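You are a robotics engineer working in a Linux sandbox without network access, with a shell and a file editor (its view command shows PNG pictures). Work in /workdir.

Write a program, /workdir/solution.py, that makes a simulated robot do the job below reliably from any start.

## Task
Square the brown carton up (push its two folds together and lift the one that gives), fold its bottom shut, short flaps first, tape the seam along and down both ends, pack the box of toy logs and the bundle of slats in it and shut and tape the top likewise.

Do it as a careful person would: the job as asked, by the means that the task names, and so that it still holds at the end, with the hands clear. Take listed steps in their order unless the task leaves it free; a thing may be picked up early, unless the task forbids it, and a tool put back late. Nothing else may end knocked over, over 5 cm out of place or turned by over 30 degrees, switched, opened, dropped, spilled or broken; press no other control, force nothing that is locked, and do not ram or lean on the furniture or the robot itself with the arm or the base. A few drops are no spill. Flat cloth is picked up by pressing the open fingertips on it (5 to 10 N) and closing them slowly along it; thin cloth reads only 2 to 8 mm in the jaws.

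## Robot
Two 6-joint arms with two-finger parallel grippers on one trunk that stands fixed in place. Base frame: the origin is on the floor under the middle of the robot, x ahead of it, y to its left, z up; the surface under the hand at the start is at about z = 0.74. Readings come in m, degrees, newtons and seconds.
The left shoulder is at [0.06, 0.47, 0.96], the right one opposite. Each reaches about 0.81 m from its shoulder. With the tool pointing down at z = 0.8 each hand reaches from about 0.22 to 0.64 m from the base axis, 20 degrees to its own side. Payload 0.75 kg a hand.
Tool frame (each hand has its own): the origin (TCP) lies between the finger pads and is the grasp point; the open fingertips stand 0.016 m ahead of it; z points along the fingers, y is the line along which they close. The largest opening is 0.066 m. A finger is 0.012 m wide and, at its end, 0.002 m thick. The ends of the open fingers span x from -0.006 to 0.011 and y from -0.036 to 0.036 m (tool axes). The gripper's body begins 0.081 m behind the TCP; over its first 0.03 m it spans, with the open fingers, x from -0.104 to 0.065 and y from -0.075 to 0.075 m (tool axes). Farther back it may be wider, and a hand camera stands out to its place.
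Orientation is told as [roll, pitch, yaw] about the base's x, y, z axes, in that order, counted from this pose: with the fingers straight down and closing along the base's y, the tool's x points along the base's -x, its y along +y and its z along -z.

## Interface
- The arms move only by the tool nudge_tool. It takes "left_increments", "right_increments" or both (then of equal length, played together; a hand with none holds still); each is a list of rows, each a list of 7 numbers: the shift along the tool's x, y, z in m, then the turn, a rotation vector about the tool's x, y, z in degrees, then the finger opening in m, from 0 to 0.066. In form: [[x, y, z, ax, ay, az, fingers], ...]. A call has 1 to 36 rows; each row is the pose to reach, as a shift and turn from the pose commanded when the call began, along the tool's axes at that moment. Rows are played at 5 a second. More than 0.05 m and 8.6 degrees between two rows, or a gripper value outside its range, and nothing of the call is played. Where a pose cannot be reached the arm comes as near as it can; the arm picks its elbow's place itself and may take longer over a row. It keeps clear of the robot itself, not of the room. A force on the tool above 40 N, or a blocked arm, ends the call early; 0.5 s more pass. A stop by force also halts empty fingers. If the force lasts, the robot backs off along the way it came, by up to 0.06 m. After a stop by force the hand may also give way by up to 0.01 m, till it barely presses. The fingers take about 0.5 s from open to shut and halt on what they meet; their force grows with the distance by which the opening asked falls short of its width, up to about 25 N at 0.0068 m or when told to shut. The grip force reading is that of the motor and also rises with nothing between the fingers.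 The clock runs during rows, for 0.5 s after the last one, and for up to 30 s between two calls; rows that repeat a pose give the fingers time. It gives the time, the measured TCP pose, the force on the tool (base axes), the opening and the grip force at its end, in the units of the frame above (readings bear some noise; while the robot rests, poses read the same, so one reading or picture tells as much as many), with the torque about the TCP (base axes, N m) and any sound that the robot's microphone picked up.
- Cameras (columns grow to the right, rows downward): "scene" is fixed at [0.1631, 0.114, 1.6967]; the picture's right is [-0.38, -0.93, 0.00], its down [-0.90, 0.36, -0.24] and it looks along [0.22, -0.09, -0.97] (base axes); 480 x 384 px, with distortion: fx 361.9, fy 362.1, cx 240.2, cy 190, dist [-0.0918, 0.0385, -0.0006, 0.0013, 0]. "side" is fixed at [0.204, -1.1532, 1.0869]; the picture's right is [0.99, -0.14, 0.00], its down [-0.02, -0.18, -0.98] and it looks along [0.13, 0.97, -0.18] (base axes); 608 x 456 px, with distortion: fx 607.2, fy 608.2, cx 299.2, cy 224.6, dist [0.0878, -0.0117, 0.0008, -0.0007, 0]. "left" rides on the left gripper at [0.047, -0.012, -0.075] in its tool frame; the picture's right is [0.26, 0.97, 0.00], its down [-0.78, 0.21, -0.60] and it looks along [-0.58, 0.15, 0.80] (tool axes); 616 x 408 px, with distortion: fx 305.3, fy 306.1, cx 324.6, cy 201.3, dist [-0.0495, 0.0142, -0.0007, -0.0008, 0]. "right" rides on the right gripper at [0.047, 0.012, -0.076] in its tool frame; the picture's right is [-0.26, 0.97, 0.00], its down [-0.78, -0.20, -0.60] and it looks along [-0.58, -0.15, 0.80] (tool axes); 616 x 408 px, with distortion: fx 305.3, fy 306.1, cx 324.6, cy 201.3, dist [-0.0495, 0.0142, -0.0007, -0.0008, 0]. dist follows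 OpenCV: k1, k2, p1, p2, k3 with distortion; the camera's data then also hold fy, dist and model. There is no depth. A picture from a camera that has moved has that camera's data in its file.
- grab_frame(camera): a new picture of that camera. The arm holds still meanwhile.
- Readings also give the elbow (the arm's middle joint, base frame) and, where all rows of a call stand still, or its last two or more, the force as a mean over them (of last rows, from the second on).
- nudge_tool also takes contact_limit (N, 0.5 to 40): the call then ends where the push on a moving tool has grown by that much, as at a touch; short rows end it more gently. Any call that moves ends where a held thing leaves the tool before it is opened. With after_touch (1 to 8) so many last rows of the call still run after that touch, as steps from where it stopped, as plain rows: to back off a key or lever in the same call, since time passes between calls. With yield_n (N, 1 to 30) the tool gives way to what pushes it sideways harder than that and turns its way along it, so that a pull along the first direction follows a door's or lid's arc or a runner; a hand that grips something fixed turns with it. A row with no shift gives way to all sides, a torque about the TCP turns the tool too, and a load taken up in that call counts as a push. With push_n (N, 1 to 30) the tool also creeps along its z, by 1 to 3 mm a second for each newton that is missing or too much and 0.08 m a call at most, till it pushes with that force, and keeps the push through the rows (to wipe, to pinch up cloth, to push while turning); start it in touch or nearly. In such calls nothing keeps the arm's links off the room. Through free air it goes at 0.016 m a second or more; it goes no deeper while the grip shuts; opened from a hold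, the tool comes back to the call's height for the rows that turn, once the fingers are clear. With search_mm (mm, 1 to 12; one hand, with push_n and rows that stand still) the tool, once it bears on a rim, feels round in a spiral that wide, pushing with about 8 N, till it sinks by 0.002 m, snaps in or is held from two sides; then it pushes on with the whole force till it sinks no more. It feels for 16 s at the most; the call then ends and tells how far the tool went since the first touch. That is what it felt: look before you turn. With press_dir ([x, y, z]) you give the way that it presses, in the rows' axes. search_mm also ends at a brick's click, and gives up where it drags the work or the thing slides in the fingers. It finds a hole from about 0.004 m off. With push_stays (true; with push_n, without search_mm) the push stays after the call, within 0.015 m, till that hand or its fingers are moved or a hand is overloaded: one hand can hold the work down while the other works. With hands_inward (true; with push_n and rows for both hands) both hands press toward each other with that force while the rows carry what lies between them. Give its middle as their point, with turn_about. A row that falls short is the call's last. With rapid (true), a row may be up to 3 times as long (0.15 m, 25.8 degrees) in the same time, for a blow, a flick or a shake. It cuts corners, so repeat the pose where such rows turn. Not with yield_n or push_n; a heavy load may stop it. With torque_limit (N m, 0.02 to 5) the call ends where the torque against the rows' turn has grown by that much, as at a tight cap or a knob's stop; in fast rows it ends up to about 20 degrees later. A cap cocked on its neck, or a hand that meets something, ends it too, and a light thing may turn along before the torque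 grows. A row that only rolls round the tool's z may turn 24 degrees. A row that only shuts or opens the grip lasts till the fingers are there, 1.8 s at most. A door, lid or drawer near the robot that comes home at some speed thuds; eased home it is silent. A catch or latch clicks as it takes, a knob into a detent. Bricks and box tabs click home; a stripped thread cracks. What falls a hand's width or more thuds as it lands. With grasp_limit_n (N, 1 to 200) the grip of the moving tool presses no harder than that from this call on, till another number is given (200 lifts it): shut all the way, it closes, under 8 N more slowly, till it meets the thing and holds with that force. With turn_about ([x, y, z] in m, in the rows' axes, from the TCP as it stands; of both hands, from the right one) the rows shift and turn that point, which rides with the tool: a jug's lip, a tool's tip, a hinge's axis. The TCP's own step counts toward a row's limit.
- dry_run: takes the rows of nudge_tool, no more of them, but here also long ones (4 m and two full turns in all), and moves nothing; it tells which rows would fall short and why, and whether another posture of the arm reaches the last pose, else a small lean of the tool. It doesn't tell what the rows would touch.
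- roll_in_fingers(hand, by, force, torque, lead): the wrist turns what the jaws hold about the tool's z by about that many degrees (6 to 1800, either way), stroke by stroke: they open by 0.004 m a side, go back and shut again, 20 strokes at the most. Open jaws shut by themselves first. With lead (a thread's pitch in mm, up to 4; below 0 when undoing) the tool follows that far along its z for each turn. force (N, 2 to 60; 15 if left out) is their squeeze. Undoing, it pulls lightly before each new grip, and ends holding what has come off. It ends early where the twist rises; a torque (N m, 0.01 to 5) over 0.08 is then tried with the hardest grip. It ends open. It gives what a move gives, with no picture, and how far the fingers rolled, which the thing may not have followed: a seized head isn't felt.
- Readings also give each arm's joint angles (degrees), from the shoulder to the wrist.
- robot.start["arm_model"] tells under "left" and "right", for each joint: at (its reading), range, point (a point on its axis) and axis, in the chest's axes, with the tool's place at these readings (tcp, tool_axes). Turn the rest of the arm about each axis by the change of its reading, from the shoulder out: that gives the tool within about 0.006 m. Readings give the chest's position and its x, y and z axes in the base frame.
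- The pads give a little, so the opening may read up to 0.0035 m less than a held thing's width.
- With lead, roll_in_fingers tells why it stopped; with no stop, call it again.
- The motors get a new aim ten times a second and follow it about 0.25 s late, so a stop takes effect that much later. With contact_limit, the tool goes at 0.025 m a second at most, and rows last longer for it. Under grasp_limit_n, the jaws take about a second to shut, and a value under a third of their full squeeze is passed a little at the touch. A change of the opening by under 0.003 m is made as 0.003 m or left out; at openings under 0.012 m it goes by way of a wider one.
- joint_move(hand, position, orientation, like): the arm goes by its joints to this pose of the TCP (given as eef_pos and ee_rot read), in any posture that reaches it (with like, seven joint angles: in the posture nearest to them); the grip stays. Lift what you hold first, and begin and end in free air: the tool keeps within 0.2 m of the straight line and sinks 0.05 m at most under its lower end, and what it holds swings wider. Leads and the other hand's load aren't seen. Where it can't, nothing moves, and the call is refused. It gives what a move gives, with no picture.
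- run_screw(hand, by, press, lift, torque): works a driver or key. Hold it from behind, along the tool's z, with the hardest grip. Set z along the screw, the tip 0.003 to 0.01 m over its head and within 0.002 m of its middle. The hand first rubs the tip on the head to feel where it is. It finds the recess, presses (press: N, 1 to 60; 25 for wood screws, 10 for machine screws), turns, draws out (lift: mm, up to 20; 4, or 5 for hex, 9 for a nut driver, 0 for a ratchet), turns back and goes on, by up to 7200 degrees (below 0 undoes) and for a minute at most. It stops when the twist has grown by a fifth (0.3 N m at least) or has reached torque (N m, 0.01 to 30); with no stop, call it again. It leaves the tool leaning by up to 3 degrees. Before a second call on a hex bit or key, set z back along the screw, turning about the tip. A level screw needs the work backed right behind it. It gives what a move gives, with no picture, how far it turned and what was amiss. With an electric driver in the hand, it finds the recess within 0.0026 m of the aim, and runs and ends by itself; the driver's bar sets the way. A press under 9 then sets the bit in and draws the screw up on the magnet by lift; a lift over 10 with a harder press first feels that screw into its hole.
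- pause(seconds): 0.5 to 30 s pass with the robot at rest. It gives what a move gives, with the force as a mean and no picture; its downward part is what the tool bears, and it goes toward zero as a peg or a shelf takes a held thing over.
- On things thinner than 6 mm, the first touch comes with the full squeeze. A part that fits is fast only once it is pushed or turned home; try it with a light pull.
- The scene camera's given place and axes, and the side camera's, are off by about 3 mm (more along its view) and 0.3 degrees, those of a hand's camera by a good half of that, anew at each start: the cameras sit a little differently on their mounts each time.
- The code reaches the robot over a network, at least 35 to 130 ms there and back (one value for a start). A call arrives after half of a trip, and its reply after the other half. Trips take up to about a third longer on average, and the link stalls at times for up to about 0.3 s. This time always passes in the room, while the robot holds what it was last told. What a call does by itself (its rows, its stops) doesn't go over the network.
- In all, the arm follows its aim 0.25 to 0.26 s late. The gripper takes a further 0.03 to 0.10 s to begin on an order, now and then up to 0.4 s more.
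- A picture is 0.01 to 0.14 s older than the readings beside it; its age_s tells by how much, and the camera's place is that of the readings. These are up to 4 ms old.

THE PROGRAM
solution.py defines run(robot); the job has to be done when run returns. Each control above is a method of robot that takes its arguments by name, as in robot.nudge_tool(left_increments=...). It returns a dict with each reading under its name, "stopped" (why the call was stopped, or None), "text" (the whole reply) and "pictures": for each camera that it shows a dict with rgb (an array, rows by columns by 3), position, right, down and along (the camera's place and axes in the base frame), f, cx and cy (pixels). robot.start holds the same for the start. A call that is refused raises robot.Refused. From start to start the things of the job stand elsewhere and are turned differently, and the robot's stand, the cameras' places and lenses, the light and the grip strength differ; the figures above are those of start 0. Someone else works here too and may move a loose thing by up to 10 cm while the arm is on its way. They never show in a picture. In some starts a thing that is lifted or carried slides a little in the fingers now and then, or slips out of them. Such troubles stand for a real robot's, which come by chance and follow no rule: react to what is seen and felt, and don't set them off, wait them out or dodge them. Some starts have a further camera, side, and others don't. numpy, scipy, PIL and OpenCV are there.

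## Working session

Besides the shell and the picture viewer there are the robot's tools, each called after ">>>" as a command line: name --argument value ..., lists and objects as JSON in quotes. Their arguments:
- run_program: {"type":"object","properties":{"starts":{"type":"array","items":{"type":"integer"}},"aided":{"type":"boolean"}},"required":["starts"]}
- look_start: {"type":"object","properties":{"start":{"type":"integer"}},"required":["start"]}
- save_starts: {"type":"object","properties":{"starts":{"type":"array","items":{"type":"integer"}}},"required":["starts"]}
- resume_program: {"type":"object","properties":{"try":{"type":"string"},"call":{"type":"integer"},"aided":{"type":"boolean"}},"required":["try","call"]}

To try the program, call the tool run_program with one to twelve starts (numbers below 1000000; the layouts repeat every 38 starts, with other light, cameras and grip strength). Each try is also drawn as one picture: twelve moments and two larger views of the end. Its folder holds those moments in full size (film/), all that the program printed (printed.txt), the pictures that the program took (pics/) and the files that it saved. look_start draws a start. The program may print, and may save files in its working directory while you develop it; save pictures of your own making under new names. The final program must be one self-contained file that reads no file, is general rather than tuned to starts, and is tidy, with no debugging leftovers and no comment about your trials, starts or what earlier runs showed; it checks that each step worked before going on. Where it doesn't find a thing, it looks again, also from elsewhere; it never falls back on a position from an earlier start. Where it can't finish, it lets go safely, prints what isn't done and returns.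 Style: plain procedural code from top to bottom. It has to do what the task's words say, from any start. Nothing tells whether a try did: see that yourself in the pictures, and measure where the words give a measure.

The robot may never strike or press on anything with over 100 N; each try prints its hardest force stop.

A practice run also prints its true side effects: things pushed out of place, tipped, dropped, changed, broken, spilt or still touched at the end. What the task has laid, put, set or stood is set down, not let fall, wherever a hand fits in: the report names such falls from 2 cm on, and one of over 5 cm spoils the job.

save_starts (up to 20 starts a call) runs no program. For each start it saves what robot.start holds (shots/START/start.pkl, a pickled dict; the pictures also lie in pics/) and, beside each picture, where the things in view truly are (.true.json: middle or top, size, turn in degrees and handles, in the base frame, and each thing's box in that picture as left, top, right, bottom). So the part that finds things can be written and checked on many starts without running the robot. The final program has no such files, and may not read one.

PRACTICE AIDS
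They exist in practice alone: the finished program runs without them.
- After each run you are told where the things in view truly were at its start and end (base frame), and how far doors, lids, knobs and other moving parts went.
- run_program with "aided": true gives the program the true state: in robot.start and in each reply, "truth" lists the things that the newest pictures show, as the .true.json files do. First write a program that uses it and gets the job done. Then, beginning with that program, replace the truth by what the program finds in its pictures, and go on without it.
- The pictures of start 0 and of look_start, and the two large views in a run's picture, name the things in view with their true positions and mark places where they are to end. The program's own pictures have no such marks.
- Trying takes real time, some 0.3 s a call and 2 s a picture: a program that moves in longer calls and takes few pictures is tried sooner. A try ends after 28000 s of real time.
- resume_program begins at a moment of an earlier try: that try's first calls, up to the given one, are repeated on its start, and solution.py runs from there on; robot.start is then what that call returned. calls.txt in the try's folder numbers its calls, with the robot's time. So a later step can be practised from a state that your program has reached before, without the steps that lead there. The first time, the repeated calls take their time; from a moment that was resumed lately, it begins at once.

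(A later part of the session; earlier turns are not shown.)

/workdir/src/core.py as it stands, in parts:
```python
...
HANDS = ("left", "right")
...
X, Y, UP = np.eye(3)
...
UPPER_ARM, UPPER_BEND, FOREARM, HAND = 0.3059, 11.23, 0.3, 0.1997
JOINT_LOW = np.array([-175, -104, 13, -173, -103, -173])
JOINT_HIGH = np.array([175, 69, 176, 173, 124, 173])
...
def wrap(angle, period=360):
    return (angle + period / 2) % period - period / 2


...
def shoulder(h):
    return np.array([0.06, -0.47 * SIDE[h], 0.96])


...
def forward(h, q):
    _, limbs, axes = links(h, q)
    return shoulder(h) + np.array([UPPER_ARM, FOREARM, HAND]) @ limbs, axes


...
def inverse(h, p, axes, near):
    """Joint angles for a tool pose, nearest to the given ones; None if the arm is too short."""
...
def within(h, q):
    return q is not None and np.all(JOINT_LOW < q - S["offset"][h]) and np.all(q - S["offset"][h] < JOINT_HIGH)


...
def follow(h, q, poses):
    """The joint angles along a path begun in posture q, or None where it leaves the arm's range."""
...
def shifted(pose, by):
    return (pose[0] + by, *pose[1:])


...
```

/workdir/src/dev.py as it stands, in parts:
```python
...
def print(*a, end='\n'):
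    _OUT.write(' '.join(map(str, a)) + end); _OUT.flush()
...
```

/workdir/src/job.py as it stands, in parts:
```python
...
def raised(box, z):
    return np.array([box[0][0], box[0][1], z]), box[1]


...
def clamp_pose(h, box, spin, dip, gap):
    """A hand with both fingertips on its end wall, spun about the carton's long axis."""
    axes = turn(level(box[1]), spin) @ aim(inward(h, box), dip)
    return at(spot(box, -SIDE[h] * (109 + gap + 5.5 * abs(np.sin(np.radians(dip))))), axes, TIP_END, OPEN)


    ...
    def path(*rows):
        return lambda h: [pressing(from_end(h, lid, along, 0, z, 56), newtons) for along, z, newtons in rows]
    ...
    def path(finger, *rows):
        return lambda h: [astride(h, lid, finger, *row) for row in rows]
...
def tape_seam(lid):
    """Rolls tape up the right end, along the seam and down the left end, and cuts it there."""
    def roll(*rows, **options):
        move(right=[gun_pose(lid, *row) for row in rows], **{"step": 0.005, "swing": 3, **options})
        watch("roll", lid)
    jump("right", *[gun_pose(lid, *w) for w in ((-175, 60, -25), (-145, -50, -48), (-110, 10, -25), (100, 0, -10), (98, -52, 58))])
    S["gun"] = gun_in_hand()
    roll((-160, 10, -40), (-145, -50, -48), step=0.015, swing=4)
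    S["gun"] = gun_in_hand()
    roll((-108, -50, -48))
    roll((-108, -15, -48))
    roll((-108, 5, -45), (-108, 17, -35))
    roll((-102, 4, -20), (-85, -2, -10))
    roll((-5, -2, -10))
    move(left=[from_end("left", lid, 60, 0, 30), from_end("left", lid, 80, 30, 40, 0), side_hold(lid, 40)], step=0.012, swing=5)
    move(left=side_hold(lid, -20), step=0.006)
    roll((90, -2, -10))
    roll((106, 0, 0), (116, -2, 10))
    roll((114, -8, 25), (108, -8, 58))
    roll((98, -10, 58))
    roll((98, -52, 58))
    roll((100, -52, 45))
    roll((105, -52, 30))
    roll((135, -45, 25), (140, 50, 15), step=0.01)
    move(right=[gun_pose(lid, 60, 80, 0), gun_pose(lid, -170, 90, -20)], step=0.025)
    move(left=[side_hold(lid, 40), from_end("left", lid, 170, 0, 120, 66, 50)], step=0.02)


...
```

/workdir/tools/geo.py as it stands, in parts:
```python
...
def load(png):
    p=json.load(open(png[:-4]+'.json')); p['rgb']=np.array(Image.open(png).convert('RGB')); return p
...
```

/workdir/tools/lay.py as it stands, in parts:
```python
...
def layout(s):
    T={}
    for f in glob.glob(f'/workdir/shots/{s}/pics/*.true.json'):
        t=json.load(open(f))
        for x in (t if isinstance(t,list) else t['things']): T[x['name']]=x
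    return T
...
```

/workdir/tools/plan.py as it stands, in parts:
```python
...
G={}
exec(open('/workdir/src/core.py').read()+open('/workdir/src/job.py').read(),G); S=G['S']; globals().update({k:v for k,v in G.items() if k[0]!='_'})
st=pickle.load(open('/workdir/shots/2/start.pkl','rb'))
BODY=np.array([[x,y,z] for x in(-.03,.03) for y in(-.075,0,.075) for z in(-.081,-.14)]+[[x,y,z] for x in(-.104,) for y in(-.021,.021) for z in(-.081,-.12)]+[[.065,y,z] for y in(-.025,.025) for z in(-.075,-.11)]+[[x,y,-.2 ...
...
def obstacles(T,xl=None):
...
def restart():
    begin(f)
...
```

View /workdir/v/a.png

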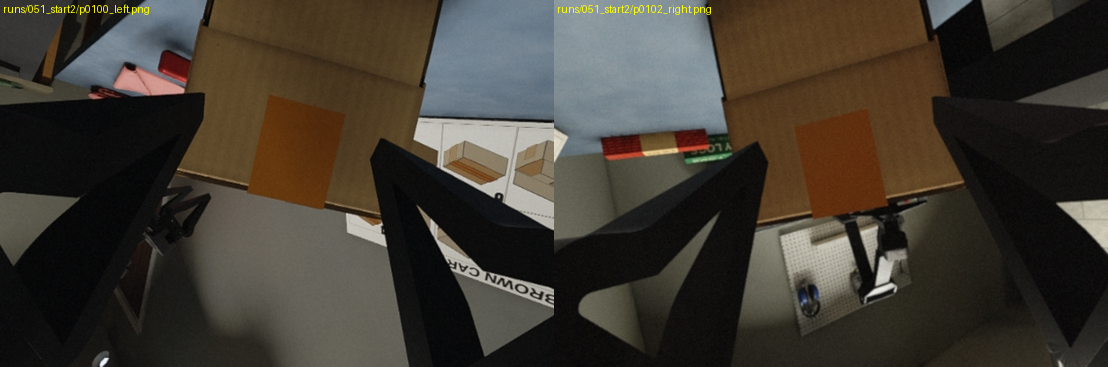

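```bash
cd /workdir && python3 - <<'E'
s=open('src/job.py').read()
s=s.replace('''    roll((98, -10, 58))
    roll((98, -52, 58))
    roll((100, -52, 45))
    roll((105, -52, 30))''','''    roll((102, -10, 56))
    roll((102, -44, 56))
    roll((103, -44, 45))
    roll((105, -44, 28))''').replace("(108, -8, 58)","(108, -8, 56)").replace("(98, -52, 58))])","(102, -44, 56))])").replace("(135, -45, 25)","(135, -40, 22)")
open('src/job.py','w').write(s)
E
cat tools/srch3.py | head -50; cat tools/lay.py; python3 - <<'E'
import sys,json; sys.path.insert(0,'/workdir/tools')
from lay import layout
import numpy as np
F=json.load(open('/workdir/tools/front.json'))
for s in range(38):
    T=layout(s); g=lambda n,k='centre':np.array(T[n][k]) if n in T else np.full(3,np.nan)
    f=lambda n:'%4.0f %4.0f %4.0f'%(g(n)[0]*1000,g(n)[1]*1000,T[n]['yaw'] if n in T else np.nan)
    h=T['red tape gun']['handles'][0] if 'red tape gun' in T else [np.nan]*3
    print('%2d'%s,'C',f('brown carton'),'| L',f('box of toy logs'),'| S',f('bundle of slats'),'| G %4.0f %4.0f'%(h[0]*1000,h[1]*1000),T.get('red tape gun',{}).get('yaw'),'| F',f('carton leaflet'),F.get(str(s)) if isinstance(F,dict) else F[s])
E
```

```text
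from srch import *
D=np.array([[x,y,z] for x in(-.03,.03) for y in(-.075,-.04,0,.04,.075) for z in(-.081,-.14)]+[[x,y,z] for x in(-.104,-.07) for y in(-.021,.021) for z in(-.081,-.12)]+[[.065,y,z] for y in(-.025,.025) for z in(-.075,-.11)]+[[0,y,z] for y in(-.04,.04) for z in (0.016,-.03)])
for s in range(38):
    T=layout(s); xf=0.3 if s in(10,20,32) else 0.2 if s in(0,6) else 0.25
    c=np.array([max(0.345,xf+0.105),-0.095 if xf>0.28 else -0.12,0.82]); cart=boxdist(c,128,(0.218,0.2,0.16)); o=f'{s:2d}'
    for n in GOODS:
        t=T[n]; best=[]
        for dip in (75,65,55,45):
          for flip in (0,180):
            hd=t['yaw']+flip; p=at(np.array([*t['centre'][:2],0.74+t['size'][2]-0.017])-level(hd)*0.008,aim(hd,dip),TIP_END)
            sc=score('left',[shifted(p,UP*0.08),p])
            if sc and sc[1]<598: best.append((round(cart(p[0]+D@p[1].T).min()*1000),dip,round(wrap(hd)),sc[1],sc[0]))
          if best: break
        o+=f' | {n[-5:]} {max(best) if best else None}'
    print(o)
import json,glob,numpy as np
def layout(s):
    T={}
    for f in glob.glob(f'/workdir/shots/{s}/pics/*.true.json'):
        t=json.load(open(f))
        for x in (t if isinstance(t,list) else t['things']): T[x['name']]=x
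    return T
if __name__=='__main__':
    for s in range(38):
        T=layout(s); f=lambda n:'%4d %4d %4d'%(T[n]['centre'][0]*1000,T[n]['centre'][1]*1000,T[n]['yaw']) if n in T else ' '*14
        print('%2d'%s,'|'.join(f(n) for n in ('brown carton','box of toy logs','bundle of slats','red tape gun','carton leaflet')),[n for n in T if not n.startswith(('brown','box of toy','bundle of sl','red tape','carton leaf'))])
 0 C  377  -25  -85 | L  342  185   74 | S  563  203  174 | G  nan  nan None | F  663  -61  -84 [0.2, 0.276]
 1 C  351  -58  -84 | L  373  138  -25 | S  550  123   -3 | G  nan  nan None | F  702 -135  -85 [0.244, 0.19]
 2 C  437  -10  -90 | L  446  238    2 | S  542  180    0 | G  362 -382 0.0 | F  741  -80  -90 [0.25, 0.27]
 3 C  437  -60  -90 | L  330  129  106 | S  581  163 -160 | G  nan  nan None | F  nan  nan  nan [0.248, 0.228]
 4 C  465  -77 -105 | L  419  133 -147 | S  667  146  178 | G  368 -424 -1.0 | F  741 -130  -90 [0.248, 0.216]
 5 C  414  -74  -90 | L  320  132  108 | S  465  156  -12 | G  353 -483 11.0 | F  nan  nan  nan [0.242, 0.228]
 6 C  366  -28  -83 | L  338  179 -152 | S  580  220 -156 | G  370 -414 -1.0 | F  616  -67  -92 [0.22, 0.27]
 7 C  453 -109 -101 | L  344  132  112 | S  537  120  -79 | G  413 -476 3.0 | F  nan  nan  nan [0.242, 0.16]
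 8 C  390  -14  -91 | L  619  177    2 | S  558   -3  -79 | G  362 -432 0.0 | F  741 -130  -90 [0.254, 0.22]
 9 C  470  -34  -83 | L  404  237    0 | S  434  170    3 | G  340 -362 -8.0 | F  715  -38  -84 [0.25, 0.268]
10 C  487  -60  -90 | L  408  164 -151 | S  603  158    6 | G  nan  nan None | F  nan  nan  nan [0.296, 0.216]
11 C  nan  nan  nan | L  345  126  167 | S  512  115  -60 | G  nan  nan None | F  nan  nan  nan [0.244, 0.226]
12 C  437  -60  -90 | L  308  143  113 | S  601  161 -162 | G  362 -432 0.0 | F  nan  nan  nan [0.252, 0.218]
13 C  422  -73  -79 | L  394  123  -18 | S  588  141 -156 | G  427 -437 -2.0 | F  nan  nan  nan [0.25, 0.22]
14 C  nan  nan  nan | L  338  101  156 | S  568  156  167 | G  362 -432 0.0 | F  nan  nan  nan [0.254, 0.222]
15 C  370    5  -63 | L  375  195  173 | S  575  217  176 | G  nan  nan None | F  685  -37  -85 [0.244, 0.27]
16 C  379  -50  -91 | L  380  140   64 | S  563  175   -4 | G  368 -475 2.0 | F  668 -151  -91 [0.252, 0.228]
17 C  366  -71  -60 | L  345  134  147 | S  504  153  151 | G  375 -468 10.0 | F  nan  nan  nan [0.246, 0.228]
18 C  428  -45 -117 | L  351  155  -19 | S  510  150 -150 | G  nan  nan None | F  nan  nan  nan [0.24, 0.222]
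19 C  445  -86  -76 | L  338  125   75 | S  486  120  -25 | G  351 -456 -2.0 | F  748 -158  -90 [0.252, 0.168]
20 C  474  -14 -107 | L  428  179   10 | S  567  250    0 | G  nan  nan None | F  nan  nan  nan [0.3, 0.272]
21 C  409  -95 -112 | L  324  134  106 | S  511  116  173 | G  362 -426 -5.0 | F  nan  nan  nan [0.244, 0.218]
22 C  394 -119  -85 | L  373  108   23 | S  569  150   -1 | G  380 -471 6.0 | F  nan  nan  nan [0.246, 0.22]
23 C  459   27  -85 | L  336  201   15 | S  505  199 -165 | G  374 -415 4.0 | F  730    4  -91 [0.246, 0.282]
24 C  437  -60  -90 | L  316  128    1 | S  542  130    0 | G  362 -432 0.0 | F  nan  nan  nan [0.244, 0.164]
25 C  nan  nan  nan | L  330  110   14 | S  510  156   17 | G  338 -454 -3.0 | F  745 -126  -91 [0.246, 0.146]
26 C  437  -60  -90 | L  389  152 -119 | S  561  147  -42 | G  nan  nan None | F  nan  nan  nan [0.258, 0.228]
27 C  371  -78  -92 | L  414  138  -17 | S  581  147 -163 | G  350 -481 13.0 | F  nan  nan  nan [0.242, 0.218]
28 C  379  -77  -91 | L  391  114    5 | S  544  119 -123 | G  431 -479 3.0 | F  nan  nan  nan [0.244, 0.218]
29 C  nan  nan  nan | L  479  252  -80 | S  576  104  -83 | G  355 -361 -2.0 | F  736  -11  -86 [0.248, 0.326]
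30 C  470   -3 -104 | L  340  246  -84 | S  508  219  123 | G  340 -374 2.0 | F  nan  nan  nan [0.258, 0.318]
31 C  437  -60  -90 | L  367  130    0 | S  522  156    6 | G  362 -432 0.0 | F  nan  nan  nan [0.254, 0.218]
32 C  nan  nan  nan | L  397  136  109 | S  575  123  -20 | G  nan  nan None | F  nan  nan  nan [0.35, 0.22]
33 C  422  -94 -111 | L  444  103  157 | S  643  160   32 | G  348 -444 -6.0 | F  nan  nan  nan [0.244, 0.226]
34 C  448  -68  -91 | L  335  148    7 | S  499  132   35 | G  nan  nan None | F  nan  nan  nan [0.25, 0.222]
35 C  416  -83  -85 | L  415  152  -59 | S  637  129   51 | G  362 -443 1.0 | F  nan  nan  nan [0.25, 0.174]
36 C  437   40  -90 | L  388  241  -43 | S  554  267  -27 | G  nan  nan None | F  nan  nan  nan [0.246, 0.32]
37 C  nan  nan  nan | L  383  118  106 | S  518  118   33 | G  nan  nan None | F  nan  nan  nan [0.252, 0.222]
```

```bash
cd /workdir && cat > tools/srch5.py <<'E'
import sys,itertools; sys.path.insert(0,'/workdir/tools')
from plan import *
restart()
def evalu(h,poses,ob):
    q=inverse(h,*poses[0][:2],np.zeros(6)); best=None
    if q is None: return None
    for st in (q,wrap(q*[1,1,1,1,-1,1]+[0,0,0,180,0,180])):
        way=follow(h,st,poses) if within(h,st) else None
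        if way is None: continue
        room=np.minimum(way-JOINT_LOW,JOINT_HIGH-way).min(); q5=np.abs(way[:,4]).min()
        P=[forward(h,x) for x in way]; pts=np.concatenate([p+BODY@R.T for p,R in P])
        deck=np.maximum(pts[:,0]-0.175,pts[:,2]-0.83).min()*1000; z=(pts[:,2].min()-0.74)*1000
        span=606-1000*max(np.linalg.norm(p-HAND*R[:,2]-shoulder(h)) for p,R in P)
        o=min(f(pts).min() for f in ob.values())*1000
        r=(round(min(room*1.5,q5*2,deck,z,span,o)),dict(room=round(room),q5=round(q5),deck=round(deck),z=round(z),span=round(span),ob=round(o)))
        if best is None or r[0]>best[0]: best=r
    return best
if __name__=='__main__':
  T=layout(2); ob=obstacles(T,0.6)
  a=(np.array([0.36,-0.132,0.74]),128); b=(np.array([0.385,-0.125,0.74]),130)
  for sign,dz,sw in itertools.product((1,-1),(0,-20),(0,-15)):
    o=f'sign {sign} dz {dz} sw {sw}'
    for h in HANDS:
        res=[]
        for s0,d0,d1 in itertools.product((0,180),(20,35,50),(25,38,50)):
            k=1 if s0==0 else -1; spins=(s0,s0+180*sign); dips=(d0*k,-d1*k)
            st=raised(a,0.856+dz/1000); go=raised(b,0.786-dz/1000)
            ready=clamp_pose(h,st,spins[0],dips[0],25)
            end=clamp_pose(h,go,spins[1],dips[1],30)
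            r=evalu(h,[ready]+G['carrying_path'](h,st,go,spins,dips,0.90,sw)+[end],ob)
            if r: res.append((r[0],s0,d0,d1,r[1]))
        res.sort(key=lambda r:-r[0]); o+=f'\n   {h[0]} {res[:2]}'
    print(o)
E
time python3 tools/srch5.py
```

```text
sign 1 dz 0 sw 0
   l [(2, 180, 50, 38, {'room': 16, 'q5': 3, 'deck': 2, 'z': 54, 'span': 157, 'ob': 92}), (2, 180, 50, 50, {'room': 19, 'q5': 3, 'deck': 2, 'z': 77, 'span': 145, 'ob': 94})]
   r [(-5, 0, 20, 38, {'room': 12, 'q5': 85, 'deck': 236, 'z': 20, 'span': 67, 'ob': -5}), (-5, 0, 20, 50, {'room': 12, 'q5': 76, 'deck': 226, 'z': 51, 'span': 82, 'ob': -5})]
sign 1 dz 0 sw -15
   l [(-8, 0, 20, 50, {'room': 20, 'q5': 12, 'deck': -8, 'z': 51, 'span': 152, 'ob': 79}), (-8, 0, 35, 50, {'room': 20, 'q5': 12, 'deck': -8, 'z': 51, 'span': 152, 'ob': 77})]
   r [(-5, 0, 20, 38, {'room': 12, 'q5': 80, 'deck': 195, 'z': 20, 'span': 67, 'ob': -5}), (-5, 0, 20, 50, {'room': 19, 'q5': 70, 'deck': 183, 'z': 51, 'span': 82, 'ob': -5})]
sign 1 dz -20 sw 0
   l [(5, 180, 50, 38, {'room': 16, 'q5': 3, 'deck': 5, 'z': 74, 'span': 157, 'ob': 92}), (4, 0, 50, 50, {'room': 20, 'q5': 3, 'deck': 4, 'z': 71, 'span': 150, 'ob': 89})]
   r [(13, 0, 35, 50, {'room': 9, 'q5': 78, 'deck': 224, 'z': 71, 'span': 63, 'ob': 13}), (12, 0, 20, 50, {'room': 12, 'q5': 77, 'deck': 226, 'z': 70, 'span': 82, 'ob': 12})]
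sign 1 dz -20 sw -15
   l [(8, 0, 35, 50, {'room': 20, 'q5': 13, 'deck': 8, 'z': 71, 'span': 152, 'ob': 77}), (-4, 0, 20, 50, {'room': 20, 'q5': 13, 'deck': -4, 'z': 70, 'span': 152, 'ob': 79})]
   r [(13, 0, 35, 50, {'room': 19, 'q5': 73, 'deck': 192, 'z': 71, 'span': 82, 'ob': 13}), (13, 0, 50, 50, {'room': 16, 'q5': 75, 'deck': 200, 'z': 71, 'span': 82, 'ob': 13})]
sign -1 dz 0 sw 0
   l [(4, 180, 50, 50, {'room': 21, 'q5': 3, 'deck': 4, 'z': 77, 'span': 145, 'ob': 89}), (0, 180, 50, 38, {'room': 21, 'q5': 11, 'deck': 0, 'z': 54, 'span': 157, 'ob': 94})]
   r [(3, 180, 50, 50, {'room': 2, 'q5': 76, 'deck': 210, 'z': 77, 'span': 26, 'ob': 19}), (-4, 180, 35, 38, {'room': 4, 'q5': 84, 'deck': 222, 'z': 54, 'span': 35, 'ob': -4})]
sign -1 dz 0 sw -15
   l [(2, 180, 50, 38, {'room': 21, 'q5': 9, 'deck': 2, 'z': 54, 'span': 157, 'ob': 77}), (-2, 180, 50, 25, {'room': 21, 'q5': 17, 'deck': -2, 'z': 30, 'span': 157, 'ob': 78})]
   r [(19, 180, 35, 50, {'room': 13, 'q5': 76, 'deck': 201, 'z': 77, 'span': 62, 'ob': 19}), (19, 180, 50, 50, {'room': 15, 'q5': 73, 'deck': 186, 'z': 77, 'span': 65, 'ob': 19})]
sign -1 dz -20 sw 0
   l [(5, 0, 35, 50, {'room': 13, 'q5': 3, 'deck': 5, 'z': 71, 'span': 152, 'ob': 87}), (4, 180, 50, 50, {'room': 21, 'q5': 3, 'deck': 4, 'z': 82, 'span': 145, 'ob': 89})]
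   r [(9, 180, 50, 38, {'room': 6, 'q5': 76, 'deck': 209, 'z': 74, 'span': 41, 'ob': 16}), (5, 180, 35, 38, {'room': 4, 'q5': 85, 'deck': 222, 'z': 63, 'span': 35, 'ob': 5})]
sign -1 dz -20 sw -15
   l [(11, 180, 50, 38, {'room': 21, 'q5': 9, 'deck': 11, 'z': 74, 'span': 157, 'ob': 77}), (-2, 180, 50, 25, {'room': 21, 'q5': 15, 'deck': -2, 'z': 50, 'span': 157, 'ob': 78})]
   r [(22, 180, 50, 50, {'room': 15, 'q5': 73, 'deck': 186, 'z': 82, 'span': 65, 'ob': 24}), (16, 180, 50, 38, {'room': 16, 'q5': 71, 'deck': 183, 'z': 74, 'span': 71, 'ob': 16})]
real	0m2.828s
user	0m2.896s
sys	0m0.068s
```

```bash
cd /workdir && cat > tools/srch6.py <<'E'
from srch5 import *
T=layout(2); ob=obstacles(T,0.6)
def search(name,cases,lift):
  for sign in (1,-1):
    o=f'{name} sign {sign}'
    for h in HANDS:
        res=[]
        for s0,d0,d1 in itertools.product(range(-180,180,15),(-40,-25,0,25,40),(-40,-25,0,25,40)):
            spins=(s0,s0+90*sign); dips=(d0,d1); worst=None
            for st,go in cases:
                if min(clamp_pose(h,st,spins[0],d0,0)[1][2,2],clamp_pose(h,go,spins[1],d1,0)[1][2,2])>-0.1: worst=None; break
                ready=clamp_pose(h,st,spins[0],dips[0],25); end=clamp_pose(h,go,spins[1],dips[1],30)
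                r=evalu(h,[shifted(ready,UP*.12),ready]+G['carrying_path'](h,st,go,spins,dips,lift,0)+[end,shifted(end,UP*.12)],ob)
                if not r: worst=None; break
                if worst is None or r[0]<worst[0]: worst=r
            if worst: res.append((worst[0],s0,d0,d1,*worst[1].values()))
        res.sort(key=lambda r:-r[0]); o+=f'\n   {h[0]} {res[:4]}'
    print(o)
B=lambda x,y,z,a:(np.array([x,y,z]),a)
for mid in (105,115):
  search(f'first {mid}',[(B(.36,-.132,.856,128),B(.38,-.11,.814,mid)),(B(.41,-.13,.856,128),B(.41,-.11,.814,mid))],0.89)
  search(f'second {mid}',[(B(.38,-.11,.814,mid),B(.38,-.125,.80,130)),(B(.41,-.11,.814,mid),B(.41,-.125,.80,130))],0.86)
E
time python3 tools/srch6.py
```

```text
first 105 sign 1
   l [(18, 45, 25, -25, 27, 26, 46, 19, 208, 18), (18, 45, 40, -25, 27, 28, 46, 19, 179, 18), (16, 45, 25, -40, 32, 24, 16, 44, 223, 48), (16, 45, 40, -40, 32, 23, 16, 44, 207, 48)]
   r [(6, -60, 40, 40, 4, 67, 192, 72, 92, 14), (2, -60, 25, 40, 7, 74, 168, 60, 121, 2), (-3, -75, 40, 40, 18, 61, 132, 55, 151, -3), (-5, -165, -40, 40, 2, 67, 106, 13, 9, -5)]
first 105 sign -1
   l [(38, 75, 40, 25, 25, 24, 71, 52, 173, 41), (31, 60, 40, 25, 32, 16, 31, 47, 208, 54), (29, 90, 40, 25, 19, 30, 87, 41, 165, 39), (29, 90, 40, 40, 19, 20, 90, 41, 157, 39)]
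   r [(11, 120, -40, 40, 21, 71, 184, 69, 117, 11), (0, 135, -40, 40, 18, 68, 194, 51, 96, 0), (0, 135, -25, 40, 15, 84, 215, 51, 94, 0), (-2, 120, -25, 40, 18, 82, 208, 56, 108, -2)]
second 105 sign 1
   l [(19, -45, 25, 40, 29, 14, 19, 34, 201, 58), (16, -30, 25, 40, 25, 20, 31, 16, 197, 55), (15, -60, 25, 40, 25, 7, 30, 18, 184, 53), (10, -45, 25, 25, 26, 28, 10, 20, 220, 59)]
   r [(-9, 90, -40, -40, 16, 60, 112, -1, 67, -9), (-12, 90, -40, -25, 0, 67, 142, -1, 27, -12), (-19, 60, 40, -40, 9, 69, 225, 30, 74, -19), (-21, 60, 25, -40, 13, 69, 218, 18, 107, -21)]
second 105 sign -1
   l [(18, 135, -25, 40, 24, 28, 47, 19, 184, 18), (13, 120, -25, 40, 26, 12, 13, 14, 200, 35), (13, 150, -25, 40, 9, 27, 57, 14, 179, 17), (12, 135, -40, 40, 26, 23, 12, 37, 201, 50)]
   r [(-3, 60, 40, 40, 2, 68, 203, 30, 74, -3), (-13, -120, -40, -40, 5, 72, 252, 27, 50, -13), (-20, 60, 40, 25, 2, 85, 228, 30, 74, -20), (-20, 105, -25, 40, 1, 77, 177, 4, 8, -20)]
first 115 sign 1
   l [(13, -15, 25, 40, 18, 17, 18, 13, 155, 28), (11, -30, 40, 25, 22, 5, 26, 18, 147, 26), (10, 60, 40, -40, 31, 22, 10, 46, 208, 72), (10, 75, 40, -40, 24, 5, 36, 49, 173, 59)]
   r [(-3, -75, 40, 40, 8, 65, 134, 55, 101, -3), (-6, -75, 40, 25, 5, 71, 134, 52, 113, -6), (-9, 105, -40, -40, 24, 65, 180, 49, 103, -9), (-10, -75, 25, 25, 5, 81, 162, 48, 113, -10)]
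first 115 sign -1
   l [(27, 90, 40, 25, 22, 21, 27, 41, 196, 47), (14, 90, 25, 25, 25, 21, 14, 41, 223, 69), (11, 105, 40, 25, 16, 26, 38, 11, 186, 51), (11, 105, 40, 40, 16, 18, 38, 11, 186, 51)]
   r [(11, 120, -40, 40, 15, 71, 184, 69, 71, 11), (1, 135, -40, 40, 0, 70, 244, 51, 18, 7), (1, 135, -25, 40, 0, 87, 265, 51, 18, 7), (-2, 120, -25, 40, 13, 85, 208, 56, 71, -2)]
second 115 sign 1
   l [(8, -30, 0, 40, 19, 32, 8, 9, 197, 50), (5, -30, 25, 40, 25, 18, 5, 16, 197, 55), (4, -30, 0, 25, 19, 45, 8, 4, 217, 50), (4, -30, 25, 25, 23, 28, 5, 4, 217, 70)]
   r [(-26, 45, 25, -40, 10, 68, 218, 30, 72, -26), (-26, 45, 40, -40, 7, 68, 219, 30, 48, -26), (-29, 90, -40, -40, 10, 65, 186, -1, 38, -29), (-29, 90, -40, -25, 0, 71, 186, -1, 27, -29)]
second 115 sign -1
   l [(7, 150, -25, 40, 25, 30, 7, 14, 197, 55), (4, 150, -40, 40, 25, 22, 4, 16, 197, 55), (4, 150, -25, 25, 23, 30, 4, 4, 217, 64), (0, 150, -40, 25, 23, 22, 0, 4, 212, 70)]
   r [(-26, -135, -40, -40, 7, 68, 217, 30, 52, -26), (-26, 105, -40, 40, 9, 72, 155, 11, 37, -26), (-30, -135, 0, -40, 4, 70, 234, -18, 80, -30), (-32, -105, 40, -40, 7, 78, 138, -31, 56, -32)]
real	1m21.659s
user	1m21.790s
sys	0m0.048s
```

```bash
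cd /workdir && cat > tools/srch6.py <<'E'
from srch5 import *
T=layout(9); ob=obstacles(T,0.6)
B=lambda x,y,z,a:(np.array([x,y,z]),a)
cases=[(B(.36,-.132,.836,128),B(.385,-.125,.806,130)),(B(.41,-.13,.836,128),B(.41,-.125,.806,130))]
for sw,lift in ((-15,.90),(-15,.93),(-25,.92)):
    o=f'sw {sw} lift {lift}'
    for h in HANDS:
        res=[]
        for s0,d0,d1 in itertools.product((160,170,180,190,200),(35,42,50),(35,42,50)):
            spins=(s0,s0-180); dips=(-d0,d1); worst=None
            for st,go in cases:
                ready=clamp_pose(h,st,spins[0],dips[0],25); end=clamp_pose(h,go,spins[1],dips[1],30)
                r=evalu(h,[shifted(ready,UP*.12),ready]+G['carrying_path'](h,st,go,spins,dips,lift,sw)+[end,shifted(end,UP*.12)],ob)
                if not r: worst=None; break
                if worst is None or r[0]<worst[0]: worst=r
            if worst: res.append((worst[0],s0,d0,d1,*worst[1].values()))
        res.sort(key=lambda r:-r[0]); o+=f'\n   {h[0]} {res[:4]}'
    print(o)
E
time python3 tools/srch6.py
```

```text
sw -15 lift 0.9
   l [(11, 180, 50, 35, 18, 12, 11, 69, 157, 61), (7, 170, 50, 42, 31, 8, 7, 77, 149, 60), (2, 180, 50, 42, 10, 1, 29, 82, 140, 54), (1, 160, 50, 50, 28, 0, 21, 80, 120, 54)]
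   r [(22, 160, 50, 50, 21, 61, 180, 80, 99, 22), (22, 170, 50, 50, 15, 72, 228, 82, 53, 24), (19, 170, 42, 42, 19, 74, 190, 77, 86, 19), (19, 170, 42, 50, 17, 69, 193, 77, 81, 19)]
sw -15 lift 0.93
   l [(11, 180, 50, 35, 17, 9, 11, 69, 149, 71), (7, 170, 50, 42, 31, 5, 7, 77, 141, 85), (5, 180, 50, 42, 17, 3, 11, 82, 149, 82), (3, 160, 50, 50, 30, 4, 3, 86, 120, 85)]
   r [(25, 160, 50, 50, 16, 65, 224, 86, 66, 28), (20, 170, 50, 50, 13, 72, 228, 92, 50, 34), (19, 170, 42, 42, 17, 74, 190, 77, 83, 19), (19, 170, 50, 42, 18, 68, 181, 77, 84, 19)]
sw -25 lift 0.92
   l [(11, 180, 50, 35, 18, 9, 11, 69, 152, 71), (1, 170, 50, 42, 26, 0, 23, 77, 129, 70), (-3, 170, 42, 35, 32, 12, -3, 64, 169, 71), (-3, 170, 42, 42, 32, 3, -3, 77, 157, 72)]
   r [(32, 170, 50, 50, 22, 70, 201, 92, 71, 34), (28, 160, 50, 50, 21, 61, 157, 86, 120, 28), (25, 180, 50, 50, 17, 73, 203, 97, 45, 39), (22, 180, 42, 50, 20, 77, 169, 80, 68, 22)]
real	0m7.028s
user	0m7.002s
sys	0m0.081s
```

```bash
cd /workdir && ls && wc -l src/*.py tools/*.py exp/f*.py && cat src/core.py
```

```text
exp
pics
runs
shots
solution.py
src
start0
tools
v
   295 src/core.py
   252 src/core_old.py
   131 src/dev.py
   133 src/dev_old.py
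   270 src/job.py
    14 tools/build.py
    41 tools/fake.py
     0 tools/fk.py
    13 tools/front.py
    49 tools/geo.py
    31 tools/kin.py
    11 tools/lay.py
    23 tools/leaf.py
    45 tools/leaf2.py
    63 tools/leaf3.py
    22 tools/load.py
    15 tools/mont.py
     9 tools/o1.py
    86 tools/plan.py
    22 tools/reach1.py
    22 tools/reach2.py
    36 tools/servo.py
    36 tools/servo2.py
    23 tools/servo3.py
    43 tools/servo4.py
    11 tools/show.py
    41 tools/srch.py
    34 tools/srch2.py
    15 tools/srch3.py
    18 tools/srch4.py
    33 tools/srch5.py
    18 tools/srch6.py
    24 tools/stiff.py
    37 tools/stiff2.py
    18 tools/tab.py
    18 tools/top.py
     6 exp/f1.py
    16 exp/f2.py
    12 exp/f3.py
    29 exp/f4.py
    24 exp/f5.py
    17 exp/f6.py
     7 exp/f7.py
  2063 total
import numpy as np
import cv2
from scipy.spatial.transform import Rotation as Rot

HANDS = ("left", "right")
SIDE = {"left": -1, "right": 1}
X, Y, UP = np.eye(3)
TOOL_DOWN = np.diag([-1.0, 1.0, -1.0])
TOOL_IN_WRIST = np.array([[0.0, 0.0, 1.0], [0.0, 1.0, 0.0], [-1.0, 0.0, 0.0]])
UPPER_ARM, UPPER_BEND, FOREARM, HAND = 0.3059, 11.23, 0.3, 0.1997
JOINT_LOW = np.array([-175, -104, 13, -173, -103, -173])
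JOINT_HIGH = np.array([175, 69, 176, 173, 124, 173])
OPEN = 0.066
SLACK = np.array([0.17, 0.3, 0.48, 0.15, 0.27, 0.2])
SAG = np.array([[0, 0, 0], [1.055, 0.754, 0.181], [0, 0.401, 0.035], [0, 0, 0.545], [0, 0, 0.29], [0, 0, 0]])
LOAD_SAG = np.array([0, 1.15, 0.5, 3.5, 2.3, 3.0])
SOFTNESS = np.array([0.26, 0.3, 0.18, 0.7, 0.2, 3.0])
S = {}


class Unfinished(Exception):
    pass


def unit(v):
    return np.asarray(v, float) / np.linalg.norm(v)


def turn(axis, degrees):
    return cv2.Rodrigues(unit(axis) * np.radians(degrees))[0]


def level(heading):
    return np.array([np.cos(np.radians(heading)), np.sin(np.radians(heading)), 0.0])


def heading_of(v):
    return float(np.degrees(np.arctan2(v[1], v[0])))


def wrap(angle, period=360):
    return (angle + period / 2) % period - period / 2


def aim(heading, dip, roll=0.0):
    """Tool axes with the fingers pointing along heading, dip degrees below the horizon."""
    return turn(UP, heading) @ turn(Y, dip - 90) @ TOOL_DOWN @ turn(UP, roll)


def shoulder(h):
    return np.array([0.06, -0.47 * SIDE[h], 0.96])


def links(h, q):
    """The axes of the six joints, the directions of upper arm, forearm and hand, and the tool's axes."""
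    s = SIDE[h]
    waist = turn(UP, s * q[0])
    fore = waist @ turn(Y, q[1] + q[2] - 90) @ turn(X, s * q[3])
    hand = fore @ turn(Y, q[4]) @ turn(X, s * q[5])
    joints = np.array([s * UP, waist[:, 1], waist[:, 1], s * fore[:, 0], fore[:, 1], s * hand[:, 0]])
    return joints, np.array([waist @ turn(Y, q[1] + UPPER_BEND) @ UP, fore[:, 0], hand[:, 0]]), hand @ TOOL_IN_WRIST


def forward(h, q):
    _, limbs, axes = links(h, q)
    return shoulder(h) + np.array([UPPER_ARM, FOREARM, HAND]) @ limbs, axes


def sag(h, q):
    """By how many degrees each joint gives under the weight of the arm and of what the hand carries."""
    joints, limbs, axes = links(h, q)
    levers = SAG @ limbs
    if S["load"][h] is not None:
        from_wrist = HAND * limbs[2] + axes @ S["load"][h]
        from_elbow = from_wrist + FOREARM * limbs[1]
        from_shoulder = from_elbow + UPPER_ARM * limbs[0]
        levers += LOAD_SAG[:, None] * np.array([from_shoulder] * 2 + [from_elbow] + [from_wrist] * 3)
    return np.sum(joints * np.cross(UP, levers), axis=1)


def strain(h, q, push):
    """By how many degrees each joint has to be led on for the tool to push with the given force."""
    joints, limbs, _ = links(h, q)
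    levers = np.cumsum((np.array([[UPPER_ARM], [FOREARM], [HAND]]) * limbs)[::-1], axis=0)[[2, 2, 1, 0, 0, 0]]
    return SOFTNESS * np.sum(joints * np.cross(levers, push), axis=1)


def inverse(h, p, axes, near):
    """Joint angles for a tool pose, nearest to the given ones; None if the arm is too short."""
    s = SIDE[h]
    w = p - HAND * axes[:, 2] - shoulder(h)
    d = np.linalg.norm(w)
    if d >= UPPER_ARM + FOREARM:
        return None
    lift = np.degrees(np.arcsin(w[2] / d) + np.arccos((UPPER_ARM ** 2 + d * d - FOREARM ** 2) / (2 * UPPER_ARM * d)))
    bend = np.degrees(np.arccos((UPPER_ARM ** 2 + FOREARM ** 2 - d * d) / (2 * UPPER_ARM * FOREARM)))
    arm = [s * heading_of(w), 90 - lift - UPPER_BEND, 180 - bend + UPPER_BEND]
    m = (turn(UP, s * arm[0]) @ turn(Y, arm[1] + arm[2] - 90)).T @ axes @ TOOL_IN_WRIST.T
    a, b, c = np.degrees([np.arctan2(m[1, 0], -m[2, 0]), np.arccos(np.clip(m[0, 0], -1, 1)), np.arctan2(m[0, 1], m[0, 2])])
    ways = [np.array(arm + [s * a, b, s * c]), np.array(arm + [s * a + 180, -b, s * c + 180])]
    return min((near + wrap(q - near) for q in ways), key=lambda q: np.abs(q - near).sum())


def note(reply):
    """Keeps a reply's readings, with the tool poses corrected by the joints' offsets."""
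    for h in HANDS:
        if h + "_eef_pos" in reply:
            axes = Rot.from_euler("xyz", reply[h + "_ee_rot"], degrees=True).as_matrix() @ TOOL_DOWN
            S["read"][h] = (np.array(reply[h + "_eef_pos"]), axes)
            S["joints"][h] = np.delete(reply[h + "_joint angles"], 2)
            S["at"][h] = true_pose(h, S["read"][h], S["joints"][h], S["offset"][h])
            S["force"][h] = np.array(reply[h + "_ft_force"])
            S["moment"][h] = np.array(reply[h + "_moment"])
            S["width"][h] = reply[h + "_gripper_width"]
    return reply


def true_pose(h, read, joints, offset):
    (p0, r0), (p1, r1) = forward(h, joints), forward(h, joints + offset)
    return read[0] + p1 - p0, r1 @ r0.T @ read[1]


def begin(robot):
    S.update(robot=robot, read={}, at={}, joints={}, force={}, moment={}, width={},
             offset={h: np.zeros(6) for h in HANDS}, lead={h: np.zeros(6) for h in HANDS},
             grip={h: OPEN for h in HANDS}, push={h: np.zeros(3) for h in HANDS}, load={h: None for h in HANDS})
    note(robot.start)
    S["sent"] = dict(S["read"])
    S["goal"] = dict(S["joints"])
    S["cmd"] = dict(S["at"])


def set_offsets(h, offset):
    S["goal"][h] = S["goal"][h] + offset - S["offset"][h]
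    S["offset"][h] = np.array(offset, float)
    S["cmd"][h] = forward(h, S["goal"][h])
    S["at"][h] = true_pose(h, S["read"][h], S["joints"][h], S["offset"][h])


def between(a, b, t):
    swing = Rot.from_matrix(a[1].T @ b[1]).as_rotvec()
    return (a[0] + (b[0] - a[0]) * t, a[1] @ Rot.from_rotvec(swing * t).as_matrix(),
            *(u + (v - u) * t for u, v in zip(a[2:], b[2:])))


def gap(a, b):
    return np.linalg.norm(b[0] - a[0]), np.degrees(Rot.from_matrix(a[1].T @ b[1]).magnitude())


def within(h, q):
    return q is not None and np.all(JOINT_LOW < q - S["offset"][h]) and np.all(q - S["offset"][h] < JOINT_HIGH)


def plan_rows(h, poses):
    """Turns true poses into rows of (joints, lead against the joints' friction, pose to send, opening)."""
    q, lead, rows = S["goal"][h], S["lead"][h], []
    for p, axes, grip, push in poses:
        new = inverse(h, p, axes, q)
        if not within(h, new):
            raise Unfinished(f"the {h} hand can't reach {np.round(p, 3)} {new}")
        give = sag(h, new)
        slack = SLACK + np.eye(6)[1] * 0.6 * abs(give[1])
        lead = np.clip(lead + 8 * (new - q), -slack, slack)
        q = new
        rows.append((q, lead, forward(h, q - S["offset"][h] - give + lead + strain(h, q, push)), grip, push))
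    return rows


def play(rows, **options):
    """Plays planned rows and keeps track of where the command lies afterwards."""
    for k in range(0, len(next(iter(rows.values()))), 36):
        part = {h: r[k:k + 36] for h, r in rows.items()}
        args = {}
        for h, r in part.items():
            p0, r0 = S["sent"][h]
            args[h + "_increments"] = [
                [*map(float, r0.T @ (p - p0)), *map(float, Rot.from_matrix(r0.T @ axes).as_rotvec(degrees=True)),
                 float(np.clip(grip, 0, OPEN))] for _, _, (p, axes), grip, _ in r]
        reply = note(S["robot"].nudge_tool(**args, **options))
        short = any("out of reach" in key for key in reply)
        for h, r in part.items():
            if reply["stopped"] or short:
                S["goal"][h], S["lead"][h], S["sent"][h] = S["joints"][h] + S["offset"][h], np.zeros(6), S["read"][h]
                S["push"][h] = np.zeros(3)
            else:
                S["goal"][h], S["lead"][h], S["sent"][h], S["grip"][h], S["push"][h] = r[-1]
            S["cmd"][h] = forward(h, S["goal"][h])
        if reply["stopped"] or short:
            break
    return reply


def move(left=None, right=None, step=0.03, swing=7.0, **options):
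    """Takes one or both hands along straight lines through (position, axes[, opening[, push]]) poses."""
    paths = {h: [p] if isinstance(p, tuple) else list(p) for h, p in zip(HANDS, (left, right)) if p is not None}
    last = {h: (*S["cmd"][h], S["grip"][h], S["push"][h]) for h in paths}
    poses = {h: [] for h in paths}
    for k in range(max(map(len, paths.values()))):
        goal = {}
        for h, path in paths.items():
            w = path[min(k, len(path) - 1)]
            w = (*w, None, np.zeros(3)) if len(w) == 2 else (*w, np.zeros(3))[:4]
            goal[h] = tuple(old if new is None else np.asarray(new, float) for old, new in zip(last[h], w))
        n = max(int(max(np.divide(gap(last[h], goal[h]), (step, swing)).max(),
                        np.linalg.norm(goal[h][3] - last[h][3]) / 8) - 1e-6) + 1 for h in paths)
        for h in paths:
            poses[h] += [between(last[h], goal[h], (i + 1) / n) for i in range(n)]
        last = goal
    rows = {h: plan_rows(h, poses[h]) for h in paths}
    for h in rows:
        sent = [S["sent"][h]] + [row[2] for row in rows[h]]
        if step > 0.002 and any(d > 0.048 or a > 8.4 for d, a in map(gap, sent, sent[1:])):
            return move(left, right, 0.7 * step, 0.7 * swing, **options)
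    return play(rows, **options)


def settle(left=None, right=None, tolerance=0.002, tries=3):
    """Corrects the command until the readings show the hands at the given poses."""
    goals = {h: g for h, g in zip(HANDS, (left, right)) if g is not None}
    for _ in range(tries):
        fix = {}
        for h, g in goals.items():
            d, a = gap(S["at"][h], g)
            if d > tolerance or a > 1.5:
                fix[h] = (S["cmd"][h][0] + 0.9 * (g[0] - S["at"][h][0]), g[1] @ S["at"][h][1].T @ S["cmd"][h][1])
        if not fix:
            break
        move(**fix)


def follow(h, q, poses):
    """The joint angles along a path begun in posture q, or None where it leaves the arm's range."""
    way, last = [q], poses[0]
    for pose in poses[1:]:
        d, a = gap(last, pose)
        n = int(max(d / 0.02, a / 6)) + 1
        for i in range(n):
            way.append(inverse(h, *between(last[:2], pose[:2], (i + 1) / n), way[-1]))
            if not within(h, way[-1]):
                return None
        last = pose
    return np.array(way)


def posture(h, poses):
    """The joint angles at the first pose from which the arm gets through the others best, or None."""
    q = inverse(h, *poses[0][:2], np.zeros(6))
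    best = None
    if q is not None:
        for start in (q, wrap(q * [1, 1, 1, 1, -1, 1] + [0, 0, 0, 180, 0, 180])):
            way = follow(h, start, poses) if within(h, start) else None
            if way is not None:
                room = min((way - JOINT_LOW)[:, 3:].min(), (JOINT_HIGH - way)[:, 3:].min(), 25)
                cost = np.abs(start - S["goal"][h]).max() - 8 * room
                if best is None or cost < best[0]:
                    best = (cost, start)


def jump(h, *poses):
    """Takes a hand by its joints to the first pose, in a posture that suits the ones to follow."""
    p, axes = poses[0][:2]
    q = posture(h, poses)
    if q is None:
        raise Unfinished(f"the {h} hand can't reach {np.round(p, 3)} and go on from there")
    sent = forward(h, q - S["offset"][h] - sag(h, q))
    note(S["robot"].joint_move(hand=h, position=sent[0].tolist(), like=np.insert(q, 2, 0).tolist(),
                               orientation=Rot.from_matrix(sent[1] @ TOOL_DOWN).as_euler("xyz", degrees=True).tolist()))
    S["sent"][h], S["cmd"][h], S["goal"][h], S["lead"][h] = sent, (p, axes), q, np.zeros(6)


def look(camera):
    return S["robot"].grab_frame(camera=camera)["pictures"][camera]


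def at(point, axes, part, *opening):
    """The tool pose that brings a part of the hand, given in the tool's axes, to a point."""
    return (point - axes @ part, axes, *opening)


def where(h, part):
    return S["at"][h][0] + S["at"][h][1] @ part


def shifted(pose, by):
    return (pose[0] + by, *pose[1:])


def pressing(pose, newtons):
    return (*pose[:3], -UP * newtons)


def both(path, **options):
    """Moves both hands along the path that a function gives for each."""
    return move(**{h: path(h) for h in HANDS}, **options)
```

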